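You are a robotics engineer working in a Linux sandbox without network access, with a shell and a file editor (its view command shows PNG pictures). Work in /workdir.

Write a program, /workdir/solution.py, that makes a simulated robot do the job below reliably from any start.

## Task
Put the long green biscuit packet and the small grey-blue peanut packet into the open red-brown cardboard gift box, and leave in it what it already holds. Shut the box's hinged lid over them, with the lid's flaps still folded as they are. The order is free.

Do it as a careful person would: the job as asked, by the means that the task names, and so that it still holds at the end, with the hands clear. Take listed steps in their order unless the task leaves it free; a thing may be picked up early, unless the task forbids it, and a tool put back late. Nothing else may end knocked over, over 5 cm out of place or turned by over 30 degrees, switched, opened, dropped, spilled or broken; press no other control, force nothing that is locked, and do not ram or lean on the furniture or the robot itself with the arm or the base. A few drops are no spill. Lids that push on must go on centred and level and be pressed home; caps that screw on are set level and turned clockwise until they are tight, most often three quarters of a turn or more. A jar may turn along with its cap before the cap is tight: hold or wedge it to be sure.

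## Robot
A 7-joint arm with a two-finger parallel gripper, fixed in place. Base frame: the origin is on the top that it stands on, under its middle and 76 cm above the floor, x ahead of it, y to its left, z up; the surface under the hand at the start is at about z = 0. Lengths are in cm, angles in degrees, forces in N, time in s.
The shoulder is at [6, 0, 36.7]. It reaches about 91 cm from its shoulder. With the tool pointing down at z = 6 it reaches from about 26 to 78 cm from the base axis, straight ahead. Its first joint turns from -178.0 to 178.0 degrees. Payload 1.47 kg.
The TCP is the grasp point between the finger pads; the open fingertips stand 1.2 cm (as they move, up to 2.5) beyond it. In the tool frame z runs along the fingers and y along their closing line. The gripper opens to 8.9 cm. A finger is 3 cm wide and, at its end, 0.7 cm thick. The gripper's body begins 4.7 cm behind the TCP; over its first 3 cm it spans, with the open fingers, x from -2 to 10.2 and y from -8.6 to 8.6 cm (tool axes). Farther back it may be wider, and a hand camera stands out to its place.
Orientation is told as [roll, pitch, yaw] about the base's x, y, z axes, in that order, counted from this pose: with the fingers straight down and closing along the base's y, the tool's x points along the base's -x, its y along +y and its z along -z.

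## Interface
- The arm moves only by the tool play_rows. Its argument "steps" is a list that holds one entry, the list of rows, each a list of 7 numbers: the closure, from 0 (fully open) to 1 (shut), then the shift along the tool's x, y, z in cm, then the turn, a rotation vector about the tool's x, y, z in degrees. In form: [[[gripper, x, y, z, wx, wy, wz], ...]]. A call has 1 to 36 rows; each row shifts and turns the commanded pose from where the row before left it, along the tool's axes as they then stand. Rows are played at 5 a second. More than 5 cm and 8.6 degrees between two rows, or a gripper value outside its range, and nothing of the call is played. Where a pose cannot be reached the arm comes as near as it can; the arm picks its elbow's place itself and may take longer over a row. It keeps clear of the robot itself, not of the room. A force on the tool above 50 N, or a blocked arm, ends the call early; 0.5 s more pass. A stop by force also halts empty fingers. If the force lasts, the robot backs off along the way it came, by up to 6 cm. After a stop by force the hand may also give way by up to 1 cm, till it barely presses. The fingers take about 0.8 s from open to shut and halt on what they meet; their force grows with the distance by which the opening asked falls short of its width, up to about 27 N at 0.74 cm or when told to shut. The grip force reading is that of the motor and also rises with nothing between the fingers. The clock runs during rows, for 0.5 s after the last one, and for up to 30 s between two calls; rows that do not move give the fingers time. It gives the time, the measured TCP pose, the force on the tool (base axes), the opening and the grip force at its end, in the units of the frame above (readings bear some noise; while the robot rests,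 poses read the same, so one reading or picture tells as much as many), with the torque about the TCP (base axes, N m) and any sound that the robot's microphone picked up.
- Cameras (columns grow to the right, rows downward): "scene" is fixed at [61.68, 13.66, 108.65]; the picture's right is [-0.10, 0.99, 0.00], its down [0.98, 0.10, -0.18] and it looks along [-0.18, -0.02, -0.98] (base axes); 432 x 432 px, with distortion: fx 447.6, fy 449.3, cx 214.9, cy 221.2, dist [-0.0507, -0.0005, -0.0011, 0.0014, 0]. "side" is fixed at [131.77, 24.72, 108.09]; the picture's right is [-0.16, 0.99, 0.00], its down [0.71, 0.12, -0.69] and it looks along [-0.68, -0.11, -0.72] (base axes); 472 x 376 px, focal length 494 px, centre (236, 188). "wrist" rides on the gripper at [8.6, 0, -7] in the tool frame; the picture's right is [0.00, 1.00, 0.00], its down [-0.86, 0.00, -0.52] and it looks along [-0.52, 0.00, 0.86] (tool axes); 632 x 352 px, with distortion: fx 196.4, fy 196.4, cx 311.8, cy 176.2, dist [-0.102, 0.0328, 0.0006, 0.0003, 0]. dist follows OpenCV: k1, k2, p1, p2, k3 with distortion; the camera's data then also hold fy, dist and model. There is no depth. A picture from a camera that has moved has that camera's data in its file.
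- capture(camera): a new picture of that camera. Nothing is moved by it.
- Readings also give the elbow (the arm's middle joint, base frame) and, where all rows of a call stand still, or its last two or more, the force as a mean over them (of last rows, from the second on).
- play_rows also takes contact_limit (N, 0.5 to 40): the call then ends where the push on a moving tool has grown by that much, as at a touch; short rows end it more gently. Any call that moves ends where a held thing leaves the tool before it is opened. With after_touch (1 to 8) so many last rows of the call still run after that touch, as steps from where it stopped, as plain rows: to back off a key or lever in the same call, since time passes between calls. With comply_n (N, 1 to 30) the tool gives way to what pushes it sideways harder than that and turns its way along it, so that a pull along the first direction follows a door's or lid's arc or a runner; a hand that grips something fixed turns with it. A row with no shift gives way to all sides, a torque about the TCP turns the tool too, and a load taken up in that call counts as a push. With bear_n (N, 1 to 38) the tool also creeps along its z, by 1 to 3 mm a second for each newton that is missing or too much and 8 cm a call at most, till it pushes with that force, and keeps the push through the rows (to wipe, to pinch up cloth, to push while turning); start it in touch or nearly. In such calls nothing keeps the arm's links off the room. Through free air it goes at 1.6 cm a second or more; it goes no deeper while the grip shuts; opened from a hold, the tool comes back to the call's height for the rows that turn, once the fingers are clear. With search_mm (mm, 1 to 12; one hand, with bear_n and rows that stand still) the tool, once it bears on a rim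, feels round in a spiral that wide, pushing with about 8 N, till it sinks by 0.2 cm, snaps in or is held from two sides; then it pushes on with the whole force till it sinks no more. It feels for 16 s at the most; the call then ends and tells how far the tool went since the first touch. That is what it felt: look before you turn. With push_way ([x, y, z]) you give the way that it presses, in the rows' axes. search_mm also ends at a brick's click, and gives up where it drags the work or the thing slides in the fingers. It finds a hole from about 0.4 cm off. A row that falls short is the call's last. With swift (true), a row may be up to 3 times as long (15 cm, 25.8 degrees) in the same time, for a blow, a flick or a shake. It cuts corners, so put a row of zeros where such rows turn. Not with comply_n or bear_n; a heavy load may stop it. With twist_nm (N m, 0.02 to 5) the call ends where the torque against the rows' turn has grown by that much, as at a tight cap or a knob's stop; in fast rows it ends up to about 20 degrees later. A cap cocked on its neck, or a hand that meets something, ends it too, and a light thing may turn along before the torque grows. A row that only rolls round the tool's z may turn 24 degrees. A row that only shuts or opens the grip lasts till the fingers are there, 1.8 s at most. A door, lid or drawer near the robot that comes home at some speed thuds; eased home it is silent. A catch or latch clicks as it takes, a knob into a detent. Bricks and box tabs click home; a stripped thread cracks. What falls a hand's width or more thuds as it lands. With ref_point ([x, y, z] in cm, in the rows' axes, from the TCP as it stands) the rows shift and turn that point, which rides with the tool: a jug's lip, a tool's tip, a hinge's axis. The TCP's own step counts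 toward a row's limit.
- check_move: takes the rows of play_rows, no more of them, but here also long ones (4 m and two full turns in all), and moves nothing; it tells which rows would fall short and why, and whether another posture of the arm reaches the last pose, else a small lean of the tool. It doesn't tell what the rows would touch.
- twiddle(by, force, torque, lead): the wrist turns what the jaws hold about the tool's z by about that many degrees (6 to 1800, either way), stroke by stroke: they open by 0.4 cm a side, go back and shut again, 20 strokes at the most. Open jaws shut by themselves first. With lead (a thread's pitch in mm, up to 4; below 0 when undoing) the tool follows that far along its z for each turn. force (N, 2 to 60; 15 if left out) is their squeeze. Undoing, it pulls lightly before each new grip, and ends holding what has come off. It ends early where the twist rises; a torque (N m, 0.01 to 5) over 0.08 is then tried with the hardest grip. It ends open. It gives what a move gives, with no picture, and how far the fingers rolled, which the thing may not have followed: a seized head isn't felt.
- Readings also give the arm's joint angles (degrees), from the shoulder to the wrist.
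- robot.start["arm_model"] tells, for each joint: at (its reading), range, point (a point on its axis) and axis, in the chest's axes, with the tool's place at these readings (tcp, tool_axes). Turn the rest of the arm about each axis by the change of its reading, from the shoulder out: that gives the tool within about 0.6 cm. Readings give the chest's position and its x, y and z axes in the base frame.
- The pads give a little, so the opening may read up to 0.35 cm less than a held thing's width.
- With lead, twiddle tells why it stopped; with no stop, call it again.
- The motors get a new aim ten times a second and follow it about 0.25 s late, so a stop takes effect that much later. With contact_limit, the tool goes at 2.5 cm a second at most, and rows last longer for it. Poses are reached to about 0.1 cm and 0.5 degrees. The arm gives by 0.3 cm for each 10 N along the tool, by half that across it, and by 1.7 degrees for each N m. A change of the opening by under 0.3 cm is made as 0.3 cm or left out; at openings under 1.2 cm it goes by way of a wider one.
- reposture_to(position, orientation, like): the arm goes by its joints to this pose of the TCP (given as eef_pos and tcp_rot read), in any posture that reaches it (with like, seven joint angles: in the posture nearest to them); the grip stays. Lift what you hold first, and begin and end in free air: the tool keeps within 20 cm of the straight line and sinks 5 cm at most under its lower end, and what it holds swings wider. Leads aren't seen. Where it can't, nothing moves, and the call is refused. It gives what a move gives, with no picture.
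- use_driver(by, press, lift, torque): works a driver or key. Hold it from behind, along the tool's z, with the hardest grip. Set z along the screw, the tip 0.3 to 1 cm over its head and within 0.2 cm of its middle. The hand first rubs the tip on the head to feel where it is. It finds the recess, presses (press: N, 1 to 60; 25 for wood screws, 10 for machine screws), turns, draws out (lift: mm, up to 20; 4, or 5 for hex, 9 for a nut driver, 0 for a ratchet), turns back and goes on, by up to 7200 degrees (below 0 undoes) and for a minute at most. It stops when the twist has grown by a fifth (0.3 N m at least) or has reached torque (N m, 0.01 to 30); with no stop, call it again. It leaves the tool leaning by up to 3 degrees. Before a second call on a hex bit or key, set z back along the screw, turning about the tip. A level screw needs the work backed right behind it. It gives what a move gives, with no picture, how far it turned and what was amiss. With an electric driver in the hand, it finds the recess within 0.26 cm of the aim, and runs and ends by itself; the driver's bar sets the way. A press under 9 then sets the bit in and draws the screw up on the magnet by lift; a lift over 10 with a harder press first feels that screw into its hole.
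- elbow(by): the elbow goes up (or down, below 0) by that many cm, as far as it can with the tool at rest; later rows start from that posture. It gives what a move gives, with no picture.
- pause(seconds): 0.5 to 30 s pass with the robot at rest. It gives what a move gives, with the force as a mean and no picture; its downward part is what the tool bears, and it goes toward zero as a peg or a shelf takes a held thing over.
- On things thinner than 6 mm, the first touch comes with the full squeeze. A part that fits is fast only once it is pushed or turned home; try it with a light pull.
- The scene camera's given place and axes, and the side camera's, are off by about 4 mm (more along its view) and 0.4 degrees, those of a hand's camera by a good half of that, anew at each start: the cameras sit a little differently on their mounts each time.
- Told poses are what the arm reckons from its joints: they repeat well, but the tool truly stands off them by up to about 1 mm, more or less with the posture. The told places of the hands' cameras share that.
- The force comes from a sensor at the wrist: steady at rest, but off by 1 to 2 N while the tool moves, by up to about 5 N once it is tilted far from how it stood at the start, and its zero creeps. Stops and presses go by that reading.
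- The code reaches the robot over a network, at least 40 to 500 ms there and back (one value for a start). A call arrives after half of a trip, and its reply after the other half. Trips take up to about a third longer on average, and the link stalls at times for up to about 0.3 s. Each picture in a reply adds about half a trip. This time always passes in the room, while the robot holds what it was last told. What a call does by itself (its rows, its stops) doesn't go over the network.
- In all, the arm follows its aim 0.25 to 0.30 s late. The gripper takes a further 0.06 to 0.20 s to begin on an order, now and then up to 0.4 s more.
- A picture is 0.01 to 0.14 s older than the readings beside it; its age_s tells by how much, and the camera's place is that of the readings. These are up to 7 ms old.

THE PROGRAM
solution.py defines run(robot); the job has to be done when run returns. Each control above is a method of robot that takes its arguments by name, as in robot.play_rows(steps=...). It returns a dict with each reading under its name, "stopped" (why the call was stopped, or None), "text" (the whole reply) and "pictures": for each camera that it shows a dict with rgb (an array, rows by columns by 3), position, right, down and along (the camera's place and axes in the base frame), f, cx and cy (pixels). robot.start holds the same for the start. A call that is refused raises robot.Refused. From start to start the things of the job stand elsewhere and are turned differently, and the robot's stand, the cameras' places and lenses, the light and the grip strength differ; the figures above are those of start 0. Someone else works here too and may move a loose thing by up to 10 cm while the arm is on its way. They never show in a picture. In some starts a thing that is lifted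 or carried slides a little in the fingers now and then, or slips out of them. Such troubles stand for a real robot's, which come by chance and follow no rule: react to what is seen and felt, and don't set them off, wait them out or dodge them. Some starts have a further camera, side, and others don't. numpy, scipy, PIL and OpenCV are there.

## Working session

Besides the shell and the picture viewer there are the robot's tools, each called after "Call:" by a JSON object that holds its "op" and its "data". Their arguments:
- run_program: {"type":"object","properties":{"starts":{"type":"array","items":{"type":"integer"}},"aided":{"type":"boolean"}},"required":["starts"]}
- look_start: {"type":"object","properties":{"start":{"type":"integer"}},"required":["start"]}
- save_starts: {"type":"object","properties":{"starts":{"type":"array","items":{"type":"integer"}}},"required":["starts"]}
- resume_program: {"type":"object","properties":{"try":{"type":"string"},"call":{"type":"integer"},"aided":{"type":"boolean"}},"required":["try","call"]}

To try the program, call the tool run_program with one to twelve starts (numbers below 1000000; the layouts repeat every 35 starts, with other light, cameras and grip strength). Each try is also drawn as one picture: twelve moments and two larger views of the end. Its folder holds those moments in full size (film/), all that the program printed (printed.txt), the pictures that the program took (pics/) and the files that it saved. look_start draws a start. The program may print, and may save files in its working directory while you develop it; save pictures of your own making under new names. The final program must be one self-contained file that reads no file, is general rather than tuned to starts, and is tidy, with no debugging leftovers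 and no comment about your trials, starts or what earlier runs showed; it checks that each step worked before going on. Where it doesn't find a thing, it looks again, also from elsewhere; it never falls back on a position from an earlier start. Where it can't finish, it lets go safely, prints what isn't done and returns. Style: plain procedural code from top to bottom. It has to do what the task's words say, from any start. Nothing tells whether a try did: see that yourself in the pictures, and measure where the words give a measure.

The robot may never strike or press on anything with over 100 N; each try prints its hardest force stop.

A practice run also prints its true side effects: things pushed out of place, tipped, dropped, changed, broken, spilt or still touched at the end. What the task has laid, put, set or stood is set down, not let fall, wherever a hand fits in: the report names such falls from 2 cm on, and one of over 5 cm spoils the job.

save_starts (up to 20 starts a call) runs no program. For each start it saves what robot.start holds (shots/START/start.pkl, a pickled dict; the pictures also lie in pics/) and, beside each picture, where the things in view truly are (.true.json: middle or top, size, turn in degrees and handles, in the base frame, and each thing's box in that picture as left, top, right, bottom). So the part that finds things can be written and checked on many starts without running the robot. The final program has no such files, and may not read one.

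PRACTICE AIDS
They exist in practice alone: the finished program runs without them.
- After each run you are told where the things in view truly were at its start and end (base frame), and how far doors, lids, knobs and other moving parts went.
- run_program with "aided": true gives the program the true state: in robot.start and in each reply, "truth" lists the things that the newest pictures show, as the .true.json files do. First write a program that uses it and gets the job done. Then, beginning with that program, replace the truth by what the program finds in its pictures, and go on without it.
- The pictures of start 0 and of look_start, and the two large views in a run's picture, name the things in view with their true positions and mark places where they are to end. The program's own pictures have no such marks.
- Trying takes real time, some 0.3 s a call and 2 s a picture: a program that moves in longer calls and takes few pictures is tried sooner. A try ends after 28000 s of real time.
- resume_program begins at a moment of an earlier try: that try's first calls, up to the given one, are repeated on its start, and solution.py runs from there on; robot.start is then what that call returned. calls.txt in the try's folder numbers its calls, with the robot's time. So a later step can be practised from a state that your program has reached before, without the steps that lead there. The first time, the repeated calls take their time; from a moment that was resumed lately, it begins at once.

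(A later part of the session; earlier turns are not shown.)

Call:
{"op": "run_program", "data": {"starts": [320,321,322,323,324,325,326,327,328,329,330,331]}}

```text
start 320: the program ran to its end; ended at 177 s after 80 calls; force stops 0; side effects: none; picture: runs/034_start320/film.png
truly, at the start (base frame, cm): biscuit packet middle [41.3, 48.9, 1.0], turned 53.0 degrees; gift box middle [43.4, 8.5, 3.2], turned -173.0 degrees; peanut packet middle [27.9, 24.3, 1.0], turned -10.0 degrees; box lid middle [44.8, 0.5, 13.0], turned to -10.0 degrees (shut 90.0, open -90.0); box tuck flap middle [44.8, 0.7, 19.7], turned to 102.0 degrees (shut 90.0, open 0.0)
truly, at the end (base frame, cm): gift box middle [43.4, 8.5, 3.2], turned -173.0 degrees; peanut packet middle [41.1, 8.4, 2.6]; box lid middle [43.8, 8.5, 6.4], turned to 90.0 degrees (shut 90.0, open -90.0); box tuck flap middle [43.0, 15.0, 5.1], turned to 102.0 degrees (shut 90.0, open 0.0); box right lid wing middle [35.2, 7.0, 4.4], turned to 88.0 degrees (shut 90.0, open 0.0); box left lid wing middle [52.5, 9.2, 4.4], turned to 88.0 degrees (shut 90.0, open 0.0); gift with a red bow middle [33.0, -10.8, 10.0], turned -134.0 degrees; upper blank right front tab middle [57.9, 7.0, 0.2], turned to -0.0 degrees (shut 90.0, open 0.0); lower blank right front tab middle [58.4, 8.4, 0.1], turned to -0.0 degrees (shut 90.0, open 0.0); maroon gift middle [33.2, -10.7, 3.2], turned -135.0 degrees; upper blank front wall middle [65.7, 15.7, 0.2], turned to 0.0 degrees (shut 90.0, open 0.0); lower blank front wall middle [66.6, 16.9, 0.1], turned to 0.0 degrees (shut 90.0, open 0.0); lower blank right wall middle [65.8, 1.4, 0.1], turned to 0.0 degrees (shut 90.0, open 0.0); upper blank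 right wall middle [65.5, 0.2, 0.2], turned to 0.0 degrees (shut 90.0, open 0.0); tape dispenser middle [58.6, -14.1, 4.5], turned -142.0 degrees; tape roll middle [60.9, -17.1, 7.8], turned to -0.0 degrees (shut 0.0, open 360.0)
truly, parts that move: box lid turns from 90 (shut) to -90 (open) degrees: -10 at the start, -10 to 90 on the way, 90 at the end; box tuck flap turns from 90 (shut) to 0 (open) degrees: 102 at the start, 102 to 102 on the way, 102 at the end; box right lid wing turns from 90 (shut) to 0 (open) degrees: 88 at the start, 88 to 88 on the way, 88 at the end; box left lid wing turns from 90 (shut) to 0 (open) degrees: 88 at the start, 88 to 88 on the way, 88 at the end; upper blank right front tab turns from 90 (shut) to 0 (open) degrees: -0 at the start, -0 to -0 on the way, -0 at the end; lower blank right front tab turns from 90 (shut) to 0 (open) degrees: -0 at the start, -0 to -0 on the way, -0 at the end; tape roll turns from 0 (shut) to 360 (open) degrees: -0 at the start, -0 to -0 on the way, -0 at the end; upper blank front wall turns from 90 (shut) to 0 (open) degrees: 0 at the start, 0 to 0 on the way, 0 at the end
Done: both packets are in the box and its lid is shut.

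start 321: the program ran to its end; ended at 183 s after 81 calls; force stops 0; side effects: none; picture: runs/034_start321/film.png
truly, at the start (base frame, cm): biscuit packet middle [52.8, 53.3, 1.0], turned -77.0 degrees; gift box middle [59.2, 32.1, 3.2], turned 47.0 degrees; peanut packet middle [28.9, 34.2, 1.0], turned 117.0 degrees; box lid middle [52.9, 37.2, 13.0], turned to -10.0 degrees (shut 90.0, open -90.0); box tuck flap middle [53.0, 37.1, 19.7], turned to 102.0 degrees (shut 90.0, open 0.0); box left lid wing middle [48.6, 29.5, 13.0], turned to 88.0 degrees (shut 90.0, open 0.0); box right lid wing middle [60.3, 42.2, 13.0], turned to 88.0 degrees (shut 90.0, open 0.0); wafer bar middle [54.6, 27.1, 2.5], turned 47.0 degrees; handful of shredded paper middle [56.2, 28.8, 0.9], turned 47.0 degrees; upper blank front wall middle [62.2, 12.2, 0.2], turned to 0.0 degrees (shut 90.0, open 0.0); lower blank front wall middle [63.0, 13.3, 0.1], turned to 0.0 degrees (shut 90.0, open 0.0); lower blank right front tab middle [54.9, 4.9, 0.1], turned to -0.0 degrees (shut 90.0, open 0.0); upper blank left front tab middle [69.6, 21.2, 0.2], turned to 0.0 degrees (shut 90.0, open 0.0); upper blank right front tab middle [54.3, 3.5, 0.2], turned to -0.0 degrees (shut 90.0, open 0.0); lower blank left front tab middle [70.7, 22.1, 0.1], turned to 0.0 degrees (shut 90.0, open 0.0)
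truly, at the end (base frame, cm): biscuit packet middle [61.1, 34.4, 1.0]; gift box middle [59.2, 32.1, 3.2], turned 47.0 degrees; peanut packet middle [60.7, 33.5, 2.7]; box lid middle [58.9, 31.8, 6.4], turned to 90.0 degrees (shut 90.0, open -90.0); box left lid wing middle [52.7, 25.7, 4.4], turned to 88.0 degrees (shut 90.0, open 0.0); box tuck flap middle [63.7, 27.4, 5.1], turned to 102.0 degrees (shut 90.0, open 0.0); box right lid wing middle [64.5, 38.5, 4.4], turned to 88.0 degrees (shut 90.0, open 0.0); wafer bar middle [54.7, 27.1, 2.5], turned 48.0 degrees; handful of shredded paper middle [56.2, 28.8, 0.9], turned 47.0 degrees; upper blank left front tab middle [69.6, 21.2, 0.2], turned to 0.0 degrees (shut 90.0, open 0.0); lower blank left front tab middle [70.7, 22.1, 0.1], turned to 0.0 degrees (shut 90.0, open 0.0); lower blank front wall middle [63.0, 13.3, 0.1], turned to 0.0 degrees (shut 90.0, open 0.0); upper blank front wall middle [62.2, 12.2, 0.2], turned to 0.0 degrees (shut 90.0, open 0.0); lower blank right front tab middle [54.9, 4.9, 0.1], turned to -0.0 degrees (shut 90.0, open 0.0); upper blank left wall middle [77.5, 14.7, 0.2], turned to 0.0 degrees (shut 90.0, open 0.0); upper blank right front tab middle [54.3, 3.5, 0.2], turned to -0.0 degrees (shut 90.0, open 0.0)
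truly, parts that move: box lid turns from 90 (shut) to -90 (open) degrees: -10 at the start, -10 to 90 on the way, 90 at the end; box tuck flap turns from 90 (shut) to 0 (open) degrees: 102 at the start, 102 to 102 on the way, 102 at the end; box left lid wing turns from 90 (shut) to 0 (open) degrees: 88 at the start, 88 to 88 on the way, 88 at the end; box right lid wing turns from 90 (shut) to 0 (open) degrees: 88 at the start, 88 to 88 on the way, 88 at the end; upper blank front wall turns from 90 (shut) to 0 (open) degrees: 0 at the start, 0 to 0 on the way, 0 at the end; lower blank front wall turns from 90 (shut) to 0 (open) degrees: 0 at the start, 0 to 0 on the way, 0 at the end; lower blank right front tab turns from 90 (shut) to 0 (open) degrees: -0 at the start, -0 to -0 on the way, -0 at the end; upper blank left front tab turns from 90 (shut) to 0 (open) degrees: 0 at the start, 0 to 0 on the way, 0 at the end
Done: both packets are in the box and its lid is shut.

start 322: the program ran to its end; ended at 353 s after 119 calls; force stops 0; side effects: none; picture: runs/034_start322/film.png
truly, at the start (base frame, cm): biscuit packet middle [63.4, 58.1, 1.0], turned -68.0 degrees; gift box middle [47.6, 31.8, 3.2], turned 60.0 degrees; peanut packet middle [28.4, 25.2, 1.0], turned -94.0 degrees; box lid middle [40.4, 35.5, 13.0], turned to -10.0 degrees (shut 90.0, open -90.0); box tuck flap middle [40.5, 35.5, 19.7], turned to 102.0 degrees (shut 90.0, open 0.0); box left lid wing middle [37.9, 27.0, 13.0], turned to 88.0 degrees (shut 90.0, open 0.0); box right lid wing middle [46.6, 42.0, 13.0], turned to 88.0 degrees (shut 90.0, open 0.0)
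truly, at the end (base frame, cm): biscuit packet middle [49.0, 34.5, 1.0]; gift box middle [47.7, 31.8, 3.2], turned 60.0 degrees; peanut packet middle [49.5, 33.5, 2.7]; box lid middle [47.4, 31.5, 6.4], turned to 90.0 degrees (shut 90.0, open -90.0); box right lid wing middle [51.4, 39.2, 4.4], turned to 88.0 degrees (shut 90.0, open 0.0); box left lid wing middle [42.7, 24.2, 4.4], turned to 88.0 degrees (shut 90.0, open 0.0); box tuck flap middle [53.1, 28.3, 5.1], turned to 102.0 degrees (shut 90.0, open 0.0); lower blank front wall middle [63.0, 13.3, 0.1], turned to 0.0 degrees (shut 90.0, open 0.0); upper blank front wall middle [62.2, 12.2, 0.2], turned to 0.0 degrees (shut 90.0, open 0.0); upper blank left front tab middle [69.6, 21.2, 0.2], turned to 0.0 degrees (shut 90.0, open 0.0); lower blank left front tab middle [70.7, 22.1, 0.1], turned to 0.0 degrees (shut 90.0, open 0.0); lower blank right front tab middle [54.9, 4.9, 0.1], turned to -0.0 degrees (shut 90.0, open 0.0); upper blank right front tab middle [54.3, 3.5, 0.2], turned to -0.0 degrees (shut 90.0, open 0.0)
truly, parts that move: box lid turns from 90 (shut) to -90 (open) degrees: -10 at the start, -10 to 90 on the way, 90 at the end; box tuck flap turns from 90 (shut) to 0 (open) degrees: 102 at the start, 102 to 102 on the way, 102 at the end; box left lid wing turns from 90 (shut) to 0 (open) degrees: 88 at the start, 88 to 88 on the way, 88 at the end; box right lid wing turns from 90 (shut) to 0 (open) degrees: 88 at the start, 88 to 88 on the way, 88 at the end; lower blank front wall turns from 90 (shut) to 0 (open) degrees: 0 at the start, 0 to 0 on the way, 0 at the end; upper blank front wall turns from 90 (shut) to 0 (open) degrees: 0 at the start, 0 to 0 on the way, 0 at the end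; upper blank left front tab turns from 90 (shut) to 0 (open) degrees: 0 at the start, 0 to 0 on the way, 0 at the end; lower blank left front tab turns from 90 (shut) to 0 (open) degrees: 0 at the start, 0 to 0 on the way, 0 at the end
Done: both packets are in the box and its lid is shut.

start 323: the program ran to its end; ended at 180 s after 81 calls; force stops 0; side effects: none; picture: runs/034_start323/film.png
truly, at the start (base frame, cm): biscuit packet middle [68.2, -9.4, 1.0], turned -72.0 degrees; gift box middle [44.7, -11.5, 3.2], turned -44.0 degrees; peanut packet middle [24.1, 5.7, 1.0], turned 103.0 degrees; box lid middle [50.0, -5.4, 13.0], turned to -10.0 degrees (shut 90.0, open -90.0); box tuck flap middle [49.9, -5.5, 19.7], turned to 102.0 degrees (shut 90.0, open 0.0); box right lid wing middle [54.9, -12.9, 13.0], turned to 88.0 degrees (shut 90.0, open 0.0); box left lid wing middle [42.3, -0.8, 13.0], turned to 88.0 degrees (shut 90.0, open 0.0); wafer bar middle [39.8, -6.9, 2.5], turned -44.0 degrees; handful of shredded paper middle [41.5, -8.5, 0.9], turned -44.0 degrees
truly, at the end (base frame, cm): biscuit packet middle [46.9, -14.2, 1.0]; gift box middle [44.7, -11.5, 3.2], turned -44.0 degrees; peanut packet middle [45.9, -13.8, 2.8]; box lid middle [44.5, -11.2, 6.4], turned to 90.0 degrees (shut 90.0, open -90.0); box left lid wing middle [38.4, -4.9, 4.4], turned to 88.0 degrees (shut 90.0, open 0.0); box tuck flap middle [39.9, -15.9, 5.1], turned to 102.0 degrees (shut 90.0, open 0.0); wafer bar middle [39.8, -6.9, 2.5], turned -44.0 degrees; box right lid wing middle [51.0, -16.9, 4.4], turned to 88.0 degrees (shut 90.0, open 0.0); handful of shredded paper middle [41.5, -8.5, 0.9], turned -44.0 degrees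; lower blank right front tab middle [42.3, -35.4, 0.1], turned to -0.0 degrees (shut 90.0, open 0.0); upper blank right front tab middle [40.9, -36.0, 0.2], turned to -0.0 degrees (shut 90.0, open 0.0); upper blank front wall middle [52.6, -35.4, 0.2], turned to 0.0 degrees (shut 90.0, open 0.0); lower blank front wall middle [54.0, -35.2, 0.1], turned to 0.0 degrees (shut 90.0, open 0.0); upper blank left front tab middle [64.2, -34.3, 0.2], turned to 0.0 degrees (shut 90.0, open 0.0)
truly, parts that move: box lid turns from 90 (shut) to -90 (open) degrees: -10 at the start, -10 to 90 on the way, 90 at the end; box tuck flap turns from 90 (shut) to 0 (open) degrees: 102 at the start, 102 to 102 on the way, 102 at the end; box right lid wing turns from 90 (shut) to 0 (open) degrees: 88 at the start, 88 to 88 on the way, 88 at the end; box left lid wing turns from 90 (shut) to 0 (open) degrees: 88 at the start, 88 to 88 on the way, 88 at the end; lower blank right front tab turns from 90 (shut) to 0 (open) degrees: -0 at the start, -0 to -0 on the way, -0 at the end; upper blank right front tab turns from 90 (shut) to 0 (open) degrees: -0 at the start, -0 to -0 on the way, -0 at the end; upper blank front wall turns from 90 (shut) to 0 (open) degrees: 0 at the start, 0 to 0 on the way, 0 at the end; lower blank front wall turns from 90 (shut) to 0 (open) degrees: 0 at the start, 0 to 0 on the way, 0 at the end
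Done: both packets are in the box and its lid is shut.

start 324: the program ran to its end; ended at 240 s after 103 calls; force stops 0; side effects: none; picture: runs/034_start324/film.png
truly, at the start (base frame, cm): biscuit packet middle [80.2, 9.2, 1.0], turned -135.0 degrees; gift box middle [45.9, -12.8, 3.2], turned 76.0 degrees; peanut packet middle [22.3, -7.1, 1.0], turned -24.0 degrees; box lid middle [37.9, -11.3, 13.0], turned to -10.0 degrees (shut 90.0, open -90.0); box right lid wing middle [42.0, -3.3, 13.0], turned to 88.0 degrees (shut 90.0, open 0.0); box tuck flap middle [38.1, -11.3, 19.7], turned to 102.0 degrees (shut 90.0, open 0.0)
truly, at the end (base frame, cm): biscuit packet middle [47.1, -9.8, 1.0]; gift box middle [45.9, -12.8, 3.2], turned 76.0 degrees; peanut packet middle [46.7, -10.8, 2.6]; box lid middle [45.7, -13.2, 6.4], turned to 90.0 degrees (shut 90.0, open -90.0); box right lid wing middle [47.4, -4.7, 4.4], turned to 88.0 degrees (shut 90.0, open 0.0); box tuck flap middle [52.1, -14.7, 5.1], turned to 102.0 degrees (shut 90.0, open 0.0); box left lid wing middle [43.3, -21.5, 4.4], turned to 88.0 degrees (shut 90.0, open 0.0); wafer bar middle [44.3, -19.4, 2.5], turned 76.0 degrees; handful of shredded paper middle [44.9, -17.2, 0.9], turned 76.0 degrees; gift with a red bow middle [20.7, -31.0, 10.0], turned -179.0 degrees; lower blank right front tab middle [52.3, -35.4, 0.1], turned to -0.0 degrees (shut 90.0, open 0.0); upper blank right front tab middle [50.9, -35.9, 0.2], turned to -0.0 degrees (shut 90.0, open 0.0); maroon gift middle [20.9, -31.1, 3.2], turned 180.0 degrees; upper blank front wall middle [62.6, -35.4, 0.2], turned to 0.0 degrees (shut 90.0, open 0.0); lower blank front wall middle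 [64.0, -35.2, 0.1], turned to 0.0 degrees (shut 90.0, open 0.0); piece of tape middle [37.2, -45.9, 7.6], turned 172.0 degrees
truly, parts that move: box lid turns from 90 (shut) to -90 (open) degrees: -10 at the start, -10 to 90 on the way, 90 at the end; box right lid wing turns from 90 (shut) to 0 (open) degrees: 88 at the start, 88 to 88 on the way, 88 at the end; box tuck flap turns from 90 (shut) to 0 (open) degrees: 102 at the start, 102 to 102 on the way, 102 at the end; box left lid wing turns from 90 (shut) to 0 (open) degrees: 88 at the start, 88 to 88 on the way, 88 at the end; upper blank right front tab turns from 90 (shut) to 0 (open) degrees: -0 at the start, -0 to -0 on the way, -0 at the end; lower blank right front tab turns from 90 (shut) to 0 (open) degrees: -0 at the start, -0 to -0 on the way, -0 at the end; upper blank front wall turns from 90 (shut) to 0 (open) degrees: 0 at the start, 0 to 0 on the way, 0 at the end; lower blank front wall turns from 90 (shut) to 0 (open) degrees: 0 at the start, 0 to 0 on the way, 0 at the end
Done: both packets are in the box and its lid is shut.

start 325: the program ran to its end; ended at 189 s after 82 calls; force stops 0; side effects: none; picture: runs/034_start325/film.png
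truly, at the start (base frame, cm): biscuit packet middle [79.0, 7.4, 1.0], turned 6.0 degrees; gift box middle [66.0, -20.8, 3.2], turned -73.0 degrees; peanut packet middle [30.5, 4.4, 1.0], turned -71.0 degrees; box lid middle [73.6, -18.1, 13.0], turned to -10.0 degrees (shut 90.0, open -90.0); box left lid wing middle [69.2, -10.4, 13.0], turned to 88.0 degrees (shut 90.0, open 0.0); box tuck flap middle [73.5, -18.1, 19.7], turned to 102.0 degrees (shut 90.0, open 0.0); wafer bar middle [64.1, -14.4, 2.5], turned -73.0 degrees
truly, at the end (base frame, cm): biscuit packet middle [66.5, -24.7, 1.0]; gift box middle [66.0, -20.8, 3.2], turned -73.0 degrees; peanut packet middle [67.2, -21.4, 2.7]; box lid middle [66.0, -20.4, 6.4], turned to 90.0 degrees (shut 90.0, open -90.0); box left lid wing middle [63.9, -12.0, 4.4], turned to 88.0 degrees (shut 90.0, open 0.0); box tuck flap middle [59.7, -22.3, 5.1], turned to 102.0 degrees (shut 90.0, open 0.0); wafer bar middle [64.1, -14.3, 2.5], turned -73.0 degrees; handful of shredded paper middle [64.7, -16.6, 0.9], turned -73.0 degrees; upper blank front wall middle [72.6, -35.4, 0.2], turned to 0.0 degrees (shut 90.0, open 0.0); upper blank right front tab middle [60.9, -36.0, 0.2], turned to -0.0 degrees (shut 90.0, open 0.0); lower blank front wall middle [74.0, -35.2, 0.1], turned to 0.0 degrees (shut 90.0, open 0.0); upper blank left front tab middle [84.2, -34.3, 0.2], turned to 0.0 degrees (shut 90.0, open 0.0); lower blank left front tab middle [85.7, -34.4, 0.1], turned to 0.0 degrees (shut 90.0, open 0.0); flat box blank middle [73.3, -45.3, 0.2], turned -176.0 degrees; upper blank right wall middle [61.4, -46.2, 0.2], turned to 0.0 degrees (shut 90.0, open 0.0); gift with a red bow middle [30.7, -31.0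, 10.0], turned -179.0 degrees
truly, parts that move: box lid turns from 90 (shut) to -90 (open) degrees: -10 at the start, -10 to 90 on the way, 90 at the end; box left lid wing turns from 90 (shut) to 0 (open) degrees: 88 at the start, 88 to 88 on the way, 88 at the end; box tuck flap turns from 90 (shut) to 0 (open) degrees: 102 at the start, 102 to 102 on the way, 102 at the end; box right lid wing turns from 90 (shut) to 0 (open) degrees: 88 at the start, 88 to 88 on the way, 88 at the end; upper blank right front tab turns from 90 (shut) to 0 (open) degrees: -0 at the start, -0 to -0 on the way, -0 at the end; upper blank front wall turns from 90 (shut) to 0 (open) degrees: 0 at the start, 0 to 0 on the way, 0 at the end; lower blank front wall turns from 90 (shut) to 0 (open) degrees: 0 at the start, 0 to 0 on the way, 0 at the end; upper blank right wall turns from 90 (shut) to 0 (open) degrees: 0 at the start, 0 to 0 on the way, 0 at the end
Done: both packets are in the box and its lid is shut.

start 326: the program ran to its end; ended at 206 s after 80 calls; force stops 0; side effects: none; picture: runs/034_start326/film.png
truly, at the start (base frame, cm): biscuit packet middle [41.8, 45.6, 1.0], turned 142.0 degrees; gift box middle [39.9, 9.2, 3.2], turned -42.0 degrees; peanut packet middle [20.3, 26.0, 1.0], turned -29.0 degrees; box lid middle [45.0, 15.5, 13.0], turned to -10.0 degrees (shut 90.0, open -90.0); box left lid wing middle [37.2, 19.8, 13.0], turned to 88.0 degrees (shut 90.0, open 0.0); box tuck flap middle [44.9, 15.4, 19.7], turned to 102.0 degrees (shut 90.0, open 0.0); wafer bar middle [34.9, 13.7, 2.5], turned -42.0 degrees
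truly, at the end (base frame, cm): biscuit packet middle [42.3, 7.1, 1.0]; gift box middle [39.9, 9.2, 3.2], turned -42.0 degrees; peanut packet middle [40.1, 6.9, 2.7]; box lid middle [39.7, 9.6, 6.4], turned to 90.0 degrees (shut 90.0, open -90.0); box left lid wing middle [33.5, 15.7, 4.4], turned to 88.0 degrees (shut 90.0, open 0.0); box tuck flap middle [35.3, 4.7, 5.1], turned to 102.0 degrees (shut 90.0, open 0.0); wafer bar middle [34.9, 13.7, 2.5], turned -42.0 degrees; handful of shredded paper middle [36.6, 12.2, 0.9], turned -42.0 degrees; box right lid wing middle [46.4, 4.0, 4.4], turned to 88.0 degrees (shut 90.0, open 0.0); gift with a red bow middle [29.5, -14.3, 10.0], turned -134.0 degrees; upper blank right front tab middle [54.3, 3.5, 0.2], turned to -0.0 degrees (shut 90.0, open 0.0); lower blank right front tab middle [54.9, 4.9, 0.1], turned to -0.0 degrees (shut 90.0, open 0.0); piece of tape middle [51.7, -13.2, 7.6], turned -142.0 degrees; upper blank front wall middle [62.2, 12.2, 0.2], turned to 0.0 degrees (shut 90.0, open 0.0); maroon gift middle [29.7, -14.3, 3.2], turned -135.0 degrees; lower blank front wall middle [63.0, 13.3, 0.1], turned to 0.0 degrees (shut 90.0, open 0.0)
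truly, parts that move: box lid turns from 90 (shut) to -90 (open) degrees: -10 at the start, -10 to 90 on the way, 90 at the end; box left lid wing turns from 90 (shut) to 0 (open) degrees: 88 at the start, 88 to 88 on the way, 88 at the end; box tuck flap turns from 90 (shut) to 0 (open) degrees: 102 at the start, 102 to 102 on the way, 102 at the end; box right lid wing turns from 90 (shut) to 0 (open) degrees: 88 at the start, 88 to 88 on the way, 88 at the end; upper blank right front tab turns from 90 (shut) to 0 (open) degrees: -0 at the start, -0 to -0 on the way, -0 at the end; lower blank right front tab turns from 90 (shut) to 0 (open) degrees: -0 at the start, -0 to -0 on the way, -0 at the end; upper blank right wall turns from 90 (shut) to 0 (open) degrees: 0 at the start, 0 to 0 on the way, 0 at the end; upper blank front wall turns from 90 (shut) to 0 (open) degrees: 0 at the start, 0 to 0 on the way, 0 at the end
Done: both packets are in the box and its lid is shut.

start 327: the program ran to its end; ended at 178 s after 80 calls; force stops 0; side effects: none; picture: runs/034_start327/film.png
truly, at the start (base frame, cm): biscuit packet middle [42.8, 47.3, 1.0], turned -171.0 degrees; gift box middle [33.1, 17.2, 3.2], turned -140.0 degrees; peanut packet middle [26.4, 39.5, 1.0], turned -104.0 degrees; box lid middle [38.6, 11.2, 13.0], turned to -10.0 degrees (shut 90.0, open -90.0); box tuck flap middle [38.5, 11.3, 19.7], turned to 102.0 degrees (shut 90.0, open 0.0); box right lid wing middle [30.6, 7.3, 13.0], turned to 88.0 degrees (shut 90.0, open 0.0); gift with a red bow middle [36.6, -7.3, 10.0], turned -134.0 degrees; box left lid wing middle [44.0, 18.4, 13.0], turned to 88.0 degrees (shut 90.0, open 0.0); gift with a pink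 bow middle [50.1, -21.1, 10.0], turned -136.0 degrees; maroon gift middle [36.8, -7.2, 3.2], turned -135.0 degrees; tape roll middle [64.5, -13.5, 7.8], turned to -0.0 degrees (shut 0.0, open 360.0); tape dispenser middle [62.2, -10.5, 4.5], turned -142.0 degrees; gift with a pink knot middle [50.1, -20.8, 3.2], turned -134.0 degrees; upper blank right front tab middle [61.4, 10.6, 0.2], turned to -0.0 degrees (shut 90.0, open 0.0); wafer bar middle [38.3, 21.5, 2.5], turned -140.0 degrees; lower blank right front tab middle [62.0, 12.0, 0.1], turned to -0.0 degrees (shut 90.0, open 0.0)
truly, at the end (base frame, cm): gift box middle [33.1, 17.2, 3.2], turned -140.0 degrees; peanut packet middle [31.2, 16.3, 2.7]; box lid middle [33.5, 17.4, 6.4], turned to 90.0 degrees (shut 90.0, open -90.0); box tuck flap middle [29.3, 22.5, 5.1], turned to 102.0 degrees (shut 90.0, open 0.0); box right lid wing middle [27.1, 11.6, 4.4], turned to 88.0 degrees (shut 90.0, open 0.0); box left lid wing middle [40.4, 22.7, 4.4], turned to 88.0 degrees (shut 90.0, open 0.0); wafer bar middle [38.3, 21.5, 2.5], turned -140.0 degrees; handful of shredded paper middle [36.5, 20.0, 0.9], turned -140.0 degrees; gift with a red bow middle [36.6, -7.3, 10.0], turned -134.0 degrees; maroon gift middle [36.8, -7.2, 3.2], turned -135.0 degrees; upper blank right front tab middle [61.4, 10.6, 0.2], turned to -0.0 degrees (shut 90.0, open 0.0); lower blank right front tab middle [62.0, 12.0, 0.1], turned to -0.0 degrees (shut 90.0, open 0.0)
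truly, parts that move: box lid turns from 90 (shut) to -90 (open) degrees: -10 at the start, -10 to 90 on the way, 90 at the end; box tuck flap turns from 90 (shut) to 0 (open) degrees: 102 at the start, 102 to 102 on the way, 102 at the end; box right lid wing turns from 90 (shut) to 0 (open) degrees: 88 at the start, 88 to 88 on the way, 88 at the end; box left lid wing turns from 90 (shut) to 0 (open) degrees: 88 at the start, 88 to 88 on the way, 88 at the end; tape roll turns from 0 (shut) to 360 (open) degrees: -0 at the start, -0 to -0 on the way, -0 at the end; upper blank right front tab turns from 90 (shut) to 0 (open) degrees: -0 at the start, -0 to -0 on the way, -0 at the end; lower blank right front tab turns from 90 (shut) to 0 (open) degrees: -0 at the start, -0 to -0 on the way, -0 at the end; upper blank front wall turns from 90 (shut) to 0 (open) degrees: 0 at the start, 0 to 0 on the way, 0 at the end
Done: both packets are in the box and its lid is shut.

start 328: the program ran to its end; ended at 190 s after 83 calls; force stops 0; side effects: none; picture: runs/034_start328/film.png
truly, at the start (base frame, cm): biscuit packet middle [57.2, 43.2, 1.0], turned 7.0 degrees; gift box middle [45.3, 21.7, 3.2], turned -73.0 degrees; peanut packet middle [26.0, 33.1, 1.0], turned -134.0 degrees; box lid middle [52.9, 24.6, 13.0], turned to -10.0 degrees (shut 90.0, open -90.0); gift with a red bow middle [29.5, -14.3, 10.0], turned -134.0 degrees; tape roll middle [57.4, -20.6, 7.8], turned to -0.0 degrees (shut 0.0, open 360.0); gift with a pink bow middle [43.0, -28.1, 10.0], turned -136.0 degrees; box right lid wing middle [53.5, 15.7, 13.0], turned to 88.0 degrees (shut 90.0, open 0.0); tape dispenser middle [55.1, -17.6, 4.5], turned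 -142.0 degrees; maroon gift middle [29.7, -14.3, 3.2], turned -135.0 degrees; gift with a pink knot middle [43.1, -27.9, 3.2], turned -134.0 degrees; upper blank right front tab middle [54.3, 3.5, 0.2], turned to -0.0 degrees (shut 90.0, open 0.0); box tuck flap middle [52.8, 24.5, 19.7], turned to 102.0 degrees (shut 90.0, open 0.0); lower blank right front tab middle [54.9, 4.9, 0.1], turned to -0.0 degrees (shut 90.0, open 0.0); upper blank right wall middle [61.9, -3.3, 0.2], turned to 0.0 degrees (shut 90.0, open 0.0); lower blank right wall middle [62.3, -2.2, 0.1], turned to 0.0 degrees (shut 90.0, open 0.0)
truly, at the end (base frame, cm): biscuit packet middle [46.1, 18.3, 1.0]; gift box middle [45.3, 21.7, 3.2], turned -73.0 degrees; peanut packet middle [44.4, 19.2, 2.7]; box lid middle [45.3, 22.2, 6.4], turned to 90.0 degrees (shut 90.0, open -90.0); box tuck flap middle [39.0, 20.2, 5.1], turned to 102.0 degrees (shut 90.0, open 0.0); box left lid wing middle [43.0, 30.6, 4.4], turned to 88.0 degrees (shut 90.0, open 0.0); wafer bar middle [43.3, 28.2, 2.5], turned -73.0 degrees; box right lid wing middle [48.2, 14.0, 4.4], turned to 88.0 degrees (shut 90.0, open 0.0); handful of shredded paper middle [44.0, 26.0, 0.9], turned -73.0 degrees; upper blank front wall middle [62.2, 12.2, 0.2], turned to 0.0 degrees (shut 90.0, open 0.0); lower blank right front tab middle [54.9, 4.9, 0.1], turned to -0.0 degrees (shut 90.0, open 0.0); lower blank front wall middle [63.0, 13.3, 0.1], turned to 0.0 degrees (shut 90.0, open 0.0); upper blank right front tab middle [54.3, 3.5, 0.2], turned to -0.0 degrees (shut 90.0, open 0.0); upper blank left front tab middle [69.6, 21.2, 0.2], turned to 0.0 degrees (shut 90.0, open 0.0); lower blank left front tab middle [70.7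, 22.1, 0.1], turned to 0.0 degrees (shut 90.0, open 0.0); flat box blank middle [69.7, 5.7, 0.2], turned -131.0 degrees
truly, parts that move: box lid turns from 90 (shut) to -90 (open) degrees: -10 at the start, -10 to 90 on the way, 90 at the end; tape roll turns from 0 (shut) to 360 (open) degrees: -0 at the start, -0 to -0 on the way, -0 at the end; box right lid wing turns from 90 (shut) to 0 (open) degrees: 88 at the start, 88 to 88 on the way, 88 at the end; upper blank right front tab turns from 90 (shut) to 0 (open) degrees: -0 at the start, -0 to -0 on the way, -0 at the end; box tuck flap turns from 90 (shut) to 0 (open) degrees: 102 at the start, 102 to 102 on the way, 102 at the end; lower blank right front tab turns from 90 (shut) to 0 (open) degrees: -0 at the start, -0 to -0 on the way, -0 at the end; upper blank right wall turns from 90 (shut) to 0 (open) degrees: 0 at the start, 0 to 0 on the way, 0 at the end; lower blank right wall turns from 90 (shut) to 0 (open) degrees: 0 at the start, 0 to 0 on the way, 0 at the end
Done: both packets are in the box and its lid is shut.

start 329: the program ran to its end; ended at 249 s after 95 calls; force stops 0; side effects: none; picture: runs/034_start329/film.png
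truly, at the start (base frame, cm): biscuit packet middle [58.5, 59.6, 1.0], turned -24.0 degrees; gift box middle [58.9, 29.8, 3.2], turned -63.0 degrees; peanut packet middle [23.1, 26.8, 1.0], turned -101.0 degrees; box lid middle [65.9, 33.8, 13.0], turned to -10.0 degrees (shut 90.0, open -90.0); gift with a red bow middle [43.6, -0.2, 10.0], turned -134.0 degrees; gift with a pink bow middle [57.1, -14.0, 10.0], turned -136.0 degrees; maroon gift middle [43.8, -0.1, 3.2], turned -135.0 degrees; gift with a pink knot middle [57.2, -13.8, 3.2], turned -134.0 degrees
truly, at the end (base frame, cm): biscuit packet middle [60.6, 26.3, 1.0]; gift box middle [58.9, 29.8, 3.2], turned -63.0 degrees; peanut packet middle [58.6, 27.5, 2.6]; box lid middle [58.8, 30.2, 6.4], turned to 90.0 degrees (shut 90.0, open -90.0); box tuck flap middle [52.9, 27.2, 5.1], turned to 102.0 degrees (shut 90.0, open 0.0); box left lid wing middle [55.2, 38.1, 4.4], turned to 88.0 degrees (shut 90.0, open 0.0); wafer bar middle [55.8, 35.8, 2.5], turned -63.0 degrees; handful of shredded paper middle [56.9, 33.7, 0.9], turned -63.0 degrees; box right lid wing middle [63.0, 22.6, 4.4], turned to 88.0 degrees (shut 90.0, open 0.0); lower blank right front tab middle [69.0, 19.0, 0.1], turned to -0.0 degrees (shut 90.0, open 0.0); upper blank right front tab middle [68.5, 17.6, 0.2], turned to -0.0 degrees (shut 90.0, open 0.0); upper blank front wall middle [76.3, 26.3, 0.2], turned to 0.0 degrees (shut 90.0, open 0.0); gift with a red bow middle [43.6, -0.2, 10.0], turned -134.0 degrees; upper blank left front tab middle [83.8, 35.4, 0.2], turned to 0.0 degrees (shut 90.0, open 0.0); lower blank left front tab middle [84.9, 36.3, 0.1], turned to 0.0 degrees (shut 90.0, open 0.0); upper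 blank right wall middle [76.1, 10.8, 0.2], turned to 0.0 degrees (shut 90.0, open 0.0)
truly, parts that move: box lid turns from 90 (shut) to -90 (open) degrees: -10 at the start, -10 to 90 on the way, 90 at the end; box tuck flap turns from 90 (shut) to 0 (open) degrees: 102 at the start, 102 to 102 on the way, 102 at the end; box right lid wing turns from 90 (shut) to 0 (open) degrees: 88 at the start, 88 to 88 on the way, 88 at the end; box left lid wing turns from 90 (shut) to 0 (open) degrees: 88 at the start, 88 to 88 on the way, 88 at the end; lower blank right front tab turns from 90 (shut) to 0 (open) degrees: -0 at the start, -0 to -0 on the way, -0 at the end; upper blank right front tab turns from 90 (shut) to 0 (open) degrees: -0 at the start, -0 to -0 on the way, -0 at the end; upper blank front wall turns from 90 (shut) to 0 (open) degrees: 0 at the start, 0 to 0 on the way, 0 at the end; lower blank right wall turns from 90 (shut) to 0 (open) degrees: 0 at the start, 0 to 0 on the way, 0 at the end
Done: both packets are in the box and its lid is shut.

start 330: the program ran to its end; ended at 202 s after 80 calls; force stops 0; side effects: none; picture: runs/034_start330/film.png
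truly, at the start (base frame, cm): biscuit packet middle [44.3, 54.5, 1.0], turned 83.0 degrees; gift box middle [43.5, 14.9, 3.2], turned 66.0 degrees; peanut packet middle [25.7, 24.2, 1.0], turned -173.0 degrees; box lid middle [35.9, 17.8, 13.0], turned to -10.0 degrees (shut 90.0, open -90.0); box tuck flap middle [36.1, 17.7, 19.7], turned to 102.0 degrees (shut 90.0, open 0.0); box left lid wing middle [34.3, 9.0, 13.0], turned to 88.0 degrees (shut 90.0, open 0.0); gift with a red bow middle [29.5, -14.3, 10.0], turned -134.0 degrees; box right lid wing middle [41.3, 24.9, 13.0], turned to 88.0 degrees (shut 90.0, open 0.0); wafer bar middle [40.8, 8.7, 2.5], turned 66.0 degrees; handful of shredded paper middle [41.7, 10.8, 0.9], turned 66.0 degrees; maroon gift middle [29.7, -14.3, 3.2], turned -135.0 degrees; gift with a pink bow middle [43.0, -28.1, 10.0], turned -136.0 degrees; tape roll middle [57.4, -20.6, 7.8], turned to -0.0 degrees (shut 0.0, open 360.0); upper blank right front tab middle [54.3, 3.5, 0.2], turned to -0.0 degrees (shut 90.0, open 0.0); lower blank right front tab middle [54.9, 4.9, 0.1], turned to -0.0 degrees (shut 90.0, open 0.0)
truly, at the end (base frame, cm): biscuit packet middle [44.8, 18.0, 1.0]; gift box middle [43.5, 14.9, 3.2], turned 66.0 degrees; peanut packet middle [42.9, 16.7, 2.7]; box lid middle [43.3, 14.5, 6.4], turned to 90.0 degrees (shut 90.0, open -90.0); box right lid wing middle [46.4, 22.7, 4.4], turned to 88.0 degrees (shut 90.0, open 0.0); box tuck flap middle [49.3, 11.9, 5.1], turned to 102.0 degrees (shut 90.0, open 0.0); box left lid wing middle [39.4, 6.7, 4.4], turned to 88.0 degrees (shut 90.0, open 0.0); wafer bar middle [40.8, 8.7, 2.5], turned 66.0 degrees; handful of shredded paper middle [41.7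, 10.8, 0.9], turned 66.0 degrees; lower blank right front tab middle [54.9, 4.9, 0.1], turned to -0.0 degrees (shut 90.0, open 0.0); upper blank right front tab middle [54.3, 3.5, 0.2], turned to -0.0 degrees (shut 90.0, open 0.0); upper blank front wall middle [62.2, 12.2, 0.2], turned to 0.0 degrees (shut 90.0, open 0.0); lower blank front wall middle [63.0, 13.3, 0.1], turned to 0.0 degrees (shut 90.0, open 0.0); gift with a red bow middle [29.5, -14.3, 10.0], turned -134.0 degrees; upper blank left front tab middle [69.6, 21.2, 0.2], turned to 0.0 degrees (shut 90.0, open 0.0); lower blank right wall middle [62.3, -2.2, 0.1], turned to 0.0 degrees (shut 90.0, open 0.0)
truly, parts that move: box lid turns from 90 (shut) to -90 (open) degrees: -10 at the start, -10 to 90 on the way, 90 at the end; box tuck flap turns from 90 (shut) to 0 (open) degrees: 102 at the start, 102 to 102 on the way, 102 at the end; box left lid wing turns from 90 (shut) to 0 (open) degrees: 88 at the start, 88 to 88 on the way, 88 at the end; box right lid wing turns from 90 (shut) to 0 (open) degrees: 88 at the start, 88 to 88 on the way, 88 at the end; tape roll turns from 0 (shut) to 360 (open) degrees: -0 at the start, -0 to -0 on the way, -0 at the end; upper blank right front tab turns from 90 (shut) to 0 (open) degrees: -0 at the start, -0 to -0 on the way, -0 at the end; lower blank right front tab turns from 90 (shut) to 0 (open) degrees: -0 at the start, -0 to -0 on the way, -0 at the end; upper blank front wall turns from 90 (shut) to 0 (open) degrees: 0 at the start, 0 to 0 on the way, 0 at the end
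Done: both packets are in the box and its lid is shut.

start 331: the program ran to its end; ended at 209 s after 81 calls; force stops 0; side effects: none; picture: runs/034_start331/film.png
truly, at the start (base frame, cm): biscuit packet middle [53.9, 60.9, 1.0], turned 111.0 degrees; gift box middle [64.9, 33.7, 3.2], turned 47.0 degrees; peanut packet middle [34.1, 38.0, 1.0], turned -180.0 degrees; box lid middle [58.7, 38.9, 13.0], turned to -10.0 degrees (shut 90.0, open -90.0); gift with a red bow middle [57.8, 13.9, 10.0], turned -134.0 degrees; gift with a pink bow middle [71.3, 0.2, 10.0], turned -136.0 degrees; maroon gift middle [58.0, 14.0, 3.2], turned -135.0 degrees; box left lid wing middle [54.3, 31.1, 13.0], turned to 88.0 degrees (shut 90.0, open 0.0); rubber stamp middle [44.9, -27.9, 3.8], turned -143.0 degrees; gift with a pink knot middle [71.3, 0.4, 3.2], turned -134.0 degrees
truly, at the end (base frame, cm): biscuit packet middle [67.5, 35.7, 1.0]; gift box middle [64.9, 33.7, 3.2], turned 47.0 degrees; peanut packet middle [66.7, 35.0, 2.7]; box lid middle [64.6, 33.4, 6.4], turned to 90.0 degrees (shut 90.0, open -90.0); box left lid wing middle [58.4, 27.3, 4.4], turned to 88.0 degrees (shut 90.0, open 0.0); box tuck flap middle [69.4, 29.0, 5.1], turned to 102.0 degrees (shut 90.0, open 0.0); box right lid wing middle [70.2, 40.1, 4.4], turned to 88.0 degrees (shut 90.0, open 0.0); wafer bar middle [60.4, 28.8, 2.5], turned 47.0 degrees; handful of shredded paper middle [61.9, 30.5, 0.9], turned 47.0 degrees; gift with a red bow middle [57.8, 13.9, 10.0], turned -134.0 degrees; maroon gift middle [58.0, 14.0, 3.2], turned -135.0 degrees; piece of tape middle [80.0, 15.1, 7.6], turned -142.0 degrees; upper blank right front tab middle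 [82.6, 31.8, 0.2], turned to -0.0 degrees (shut 90.0, open 0.0); upper blank front wall middle [90.5, 40.5, 0.2], turned to 0.0 degrees (shut 90.0, open 0.0); lower blank front wall middle [91.3, 41.6, 0.1], turned to 0.0 degrees (shut 90.0, open 0.0); gift with a pink bow middle [71.3, 0.2, 10.0], turned -136.0 degrees
truly, parts that move: box lid turns from 90 (shut) to -90 (open) degrees: -10 at the start, -10 to 90 on the way, 90 at the end; box left lid wing turns from 90 (shut) to 0 (open) degrees: 88 at the start, 88 to 88 on the way, 88 at the end; box tuck flap turns from 90 (shut) to 0 (open) degrees: 102 at the start, 102 to 102 on the way, 102 at the end; box right lid wing turns from 90 (shut) to 0 (open) degrees: 88 at the start, 88 to 88 on the way, 88 at the end; upper blank right front tab turns from 90 (shut) to 0 (open) degrees: -0 at the start, -0 to -0 on the way, -0 at the end; lower blank right front tab turns from 90 (shut) to 0 (open) degrees: -0 at the start, -0 to -0 on the way, -0 at the end; upper blank front wall turns from 90 (shut) to 0 (open) degrees: 0 at the start, 0 to 0 on the way, 0 at the end; lower blank front wall turns from 90 (shut) to 0 (open) degrees: 0 at the start, 0 to 0 on the way, 0 at the end
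Done: both packets are in the box and its lid is shut.
```

```bash
cd /workdir; md5sum solution.py; wc solution.py; ls runs | tail -15; ls runs/034_start320 runs/034_start320/pics; cat runs/034_start322/printed.txt; cat runs/034_start322/calls.txt | head -130
```

```text
b379d1362ef032092e28638eedf39b73  solution.py
 1340  8421 66925 solution.py
033_start317
033_start318
033_start319
034_start320
034_start321
034_start322
034_start323
034_start324
034_start325
034_start326
034_start327
034_start328
034_start329
034_start330
034_start331
runs/034_start320:
calls.txt
film
film.png
pics
printed.txt
solution.py

runs/034_start320/pics:
000_scene.json
000_scene.png
000_side.json
000_side.png
000_wrist.json
000_wrist.png
001_scene.json
001_scene.png
002_wrist.json
002_wrist.png
003_side.json
003_side.png
006_wrist.json
006_wrist.png
008_wrist.json
008_wrist.png
011_wrist.json
011_wrist.png
013_wrist.json
013_wrist.png
014_scene.json
014_scene.png
015_wrist.json
015_wrist.png
016_side.json
016_side.png
019_wrist.json
019_wrist.png
021_wrist.json
021_wrist.png
025_wrist.json
025_wrist.png
029_wrist.json
029_wrist.png
032_wrist.json
032_wrist.png
039_wrist.json
039_wrist.png
040_wrist.json
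040_wrist.png
043_wrist.json
043_wrist.png
051_wrist.json
051_wrist.png
052_scene.json
052_scene.png
053_wrist.json
053_wrist.png
054_side.json
054_side.png
057_wrist.json
057_wrist.png
059_wrist.json
059_wrist.png
062_wrist.json
062_wrist.png
064_wrist.json
064_wrist.png
068_wrist.json
068_wrist.png
071_wrist.json
071_wrist.png
076_wrist.json
076_wrist.png
077_wrist.json
077_wrist.png
080_wrist.json
080_wrist.png
087_wrist.json
087_wrist.png
090_wrist.json
090_wrist.png
098_wrist.json
098_wrist.png
101_wrist.json
101_wrist.png
Done: both packets are in the box and its lid is shut.
1 0.1 s capture
2 0.7 s capture
3 1.1 s capture
4 10.0 s reposture_to
5 10.3 s capture
6 11.8 s play_rows
7 12.1 s capture
8 17.5 s reposture_to
9 17.7 s capture
10 19.3 s play_rows
11 19.5 s capture
12 21.2 s capture
13 21.7 s capture
14 22.1 s capture
15 28.9 s reposture_to
16 29.1 s capture
17 30.7 s play_rows
18 30.9 s capture
19 63.3 s reposture_to
20 65.8 s play_rows
21 66.1 s capture
22 71.8 s play_rows
23 72.0 s capture
24 72.4 s capture
25 72.8 s capture
26 77.0 s reposture_to
27 77.3 s capture
28 78.8 s play_rows
29 79.0 s capture
30 111.1 s reposture_to
31 113.5 s play_rows
32 115.4 s play_rows
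33 118.8 s play_rows
34 122.4 s play_rows
35 125.9 s play_rows
36 126.2 s capture
37 126.6 s capture
38 127.0 s capture
39 130.7 s reposture_to
40 131.0 s capture
41 132.5 s play_rows
42 132.8 s capture
43 164.3 s reposture_to
44 166.2 s play_rows
45 166.5 s capture
46 168.6 s play_rows
47 171.6 s play_rows
48 175.9 s play_rows
49 179.5 s play_rows
50 179.8 s capture
51 180.2 s capture
52 180.6 s capture
53 183.8 s reposture_to
54 184.1 s capture
55 185.6 s play_rows
56 185.8 s capture
57 195.8 s reposture_to
58 196.1 s capture
59 198.7 s play_rows
60 199.0 s capture
61 203.6 s play_rows
62 207.9 s play_rows
63 208.2 s capture
64 210.5 s play_rows
65 211.0 s capture
66 214.0 s play_rows
67 219.5 s check_move
68 227.5 s play_rows
69 232.5 s play_rows
70 232.7 s capture
71 233.3 s capture
72 237.3 s play_rows
73 237.5 s capture
74 241.2 s play_rows
75 242.7 s play_rows
76 245.7 s play_rows
77 247.8 s play_rows
78 249.6 s reposture_to
79 249.9 s capture
80 251.1 s capture
81 251.5 s capture
82 252.0 s capture
83 258.2 s reposture_to
84 258.4 s capture
85 260.0 s play_rows
86 260.2 s capture
87 269.3 s reposture_to
88 269.5 s capture
89 271.9 s play_rows
90 272.2 s capture
91 277.1 s play_rows
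92 280.8 s play_rows
93 281.1 s capture
94 283.4 s play_rows
95 283.6 s capture
96 286.7 s play_rows
97 292.1 s check_move
98 299.4 s play_rows
99 299.7 s capture
100 300.2 s capture
101 304.2 s play_rows
102 304.4 s capture
103 308.2 s play_rows
104 310.0 s play_rows
105 313.2 s play_rows
106 315.4 s play_rows
107 317.2 s reposture_to
108 317.4 s capture
109 322.9 s reposture_to
110 323.2 s capture
111 325.0 s play_rows
112 327.3 s play_rows
113 337.7 s play_rows
114 339.3 s play_rows
115 341.5 s play_rows
116 346.7 s reposture_to
117 346.9 s capture
118 352.1 s reposture_to
119 352.4 s capture
```

```bash
cd /workdir; cat dev/mont.py | head -30; cat runs/034_start320/calls.txt | tail -45; ls runs/034_start327/pics | grep png | tr '\n' ' '
```

```text
import sys,cv2,numpy as np
# mont.py out cols scale files...
out,cols,sc=sys.argv[1],int(sys.argv[2]),float(sys.argv[3])
ims=[]
for f in sys.argv[4:]:
    crop=None
    if '@' in f: f,c=f.split('@'); crop=list(map(int,c.split(',')))
    i=cv2.imread(f)
    if crop: i=i[crop[1]:crop[3],crop[0]:crop[2]]
    i=cv2.resize(i,None,fx=sc,fy=sc,interpolation=cv2.INTER_CUBIC if sc>1 else cv2.INTER_AREA)
    p=f.split('/')
    cv2.putText(i,(p[-3][-12:]+' ' if len(p)>2 else '')+p[-1][:-4],(3,14),0,.45,(0,255,255),1); ims.append(i)
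H=max(i.shape[0] for i in ims);W=max(i.shape[1] for i in ims)
ims=[cv2.copyMakeBorder(i,0,H-i.shape[0],0,W-i.shape[1],0) for i in ims]
while len(ims)%cols: ims.append(ims[0]*0)
cv2.imwrite(out,np.vstack([np.hstack(ims[k:k+cols]) for k in range(0,len(ims),cols)]))
36 80.2 s play_rows
37 83.0 s play_rows
38 85.1 s play_rows
39 86.8 s reposture_to
40 86.9 s capture
41 87.9 s capture
42 88.1 s capture
43 88.3 s capture
44 94.9 s reposture_to
45 95.0 s capture
46 96.3 s play_rows
47 96.4 s capture
48 104.2 s reposture_to
49 104.3 s capture
50 106.6 s play_rows
51 106.7 s capture
52 111.4 s play_rows
53 115.0 s play_rows
54 115.1 s capture
55 117.3 s play_rows
56 117.4 s capture
57 120.2 s play_rows
58 125.9 s check_move
59 129.9 s play_rows
60 129.9 s capture
61 130.3 s capture
62 134.1 s play_rows
63 134.2 s capture
64 137.7 s play_rows
65 139.4 s play_rows
66 142.2 s play_rows
67 144.3 s play_rows
68 146.1 s reposture_to
69 146.2 s capture
70 153.9 s reposture_to
71 154.0 s capture
72 155.8 s play_rows
73 157.8 s play_rows
74 168.0 s play_rows
75 169.4 s play_rows
76 171.4 s play_rows
77 172.4 s reposture_to
78 172.5 s capture
79 177.3 s reposture_to
80 177.4 s capture
000_scene.png 000_side.png 000_wrist.png 001_scene.png 002_wrist.png 003_side.png 006_wrist.png 008_wrist.png 011_wrist.png 013_wrist.png 014_scene.png 015_wrist.png 016_side.png 019_wrist.png 021_wrist.png 024_wrist.png 026_wrist.png 030_wrist.png 033_wrist.png 039_wrist.png 040_wrist.png 042_wrist.png 050_wrist.png 051_scene.png 052_wrist.png 053_side.png 056_wrist.png 058_wrist.png 061_wrist.png 063_wrist.png 067_wrist.png 070_wrist.png 075_wrist.png 076_wrist.png 079_wrist.png 086_wrist.png 089_wrist.png 097_wrist.png 100_wrist.png 
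```

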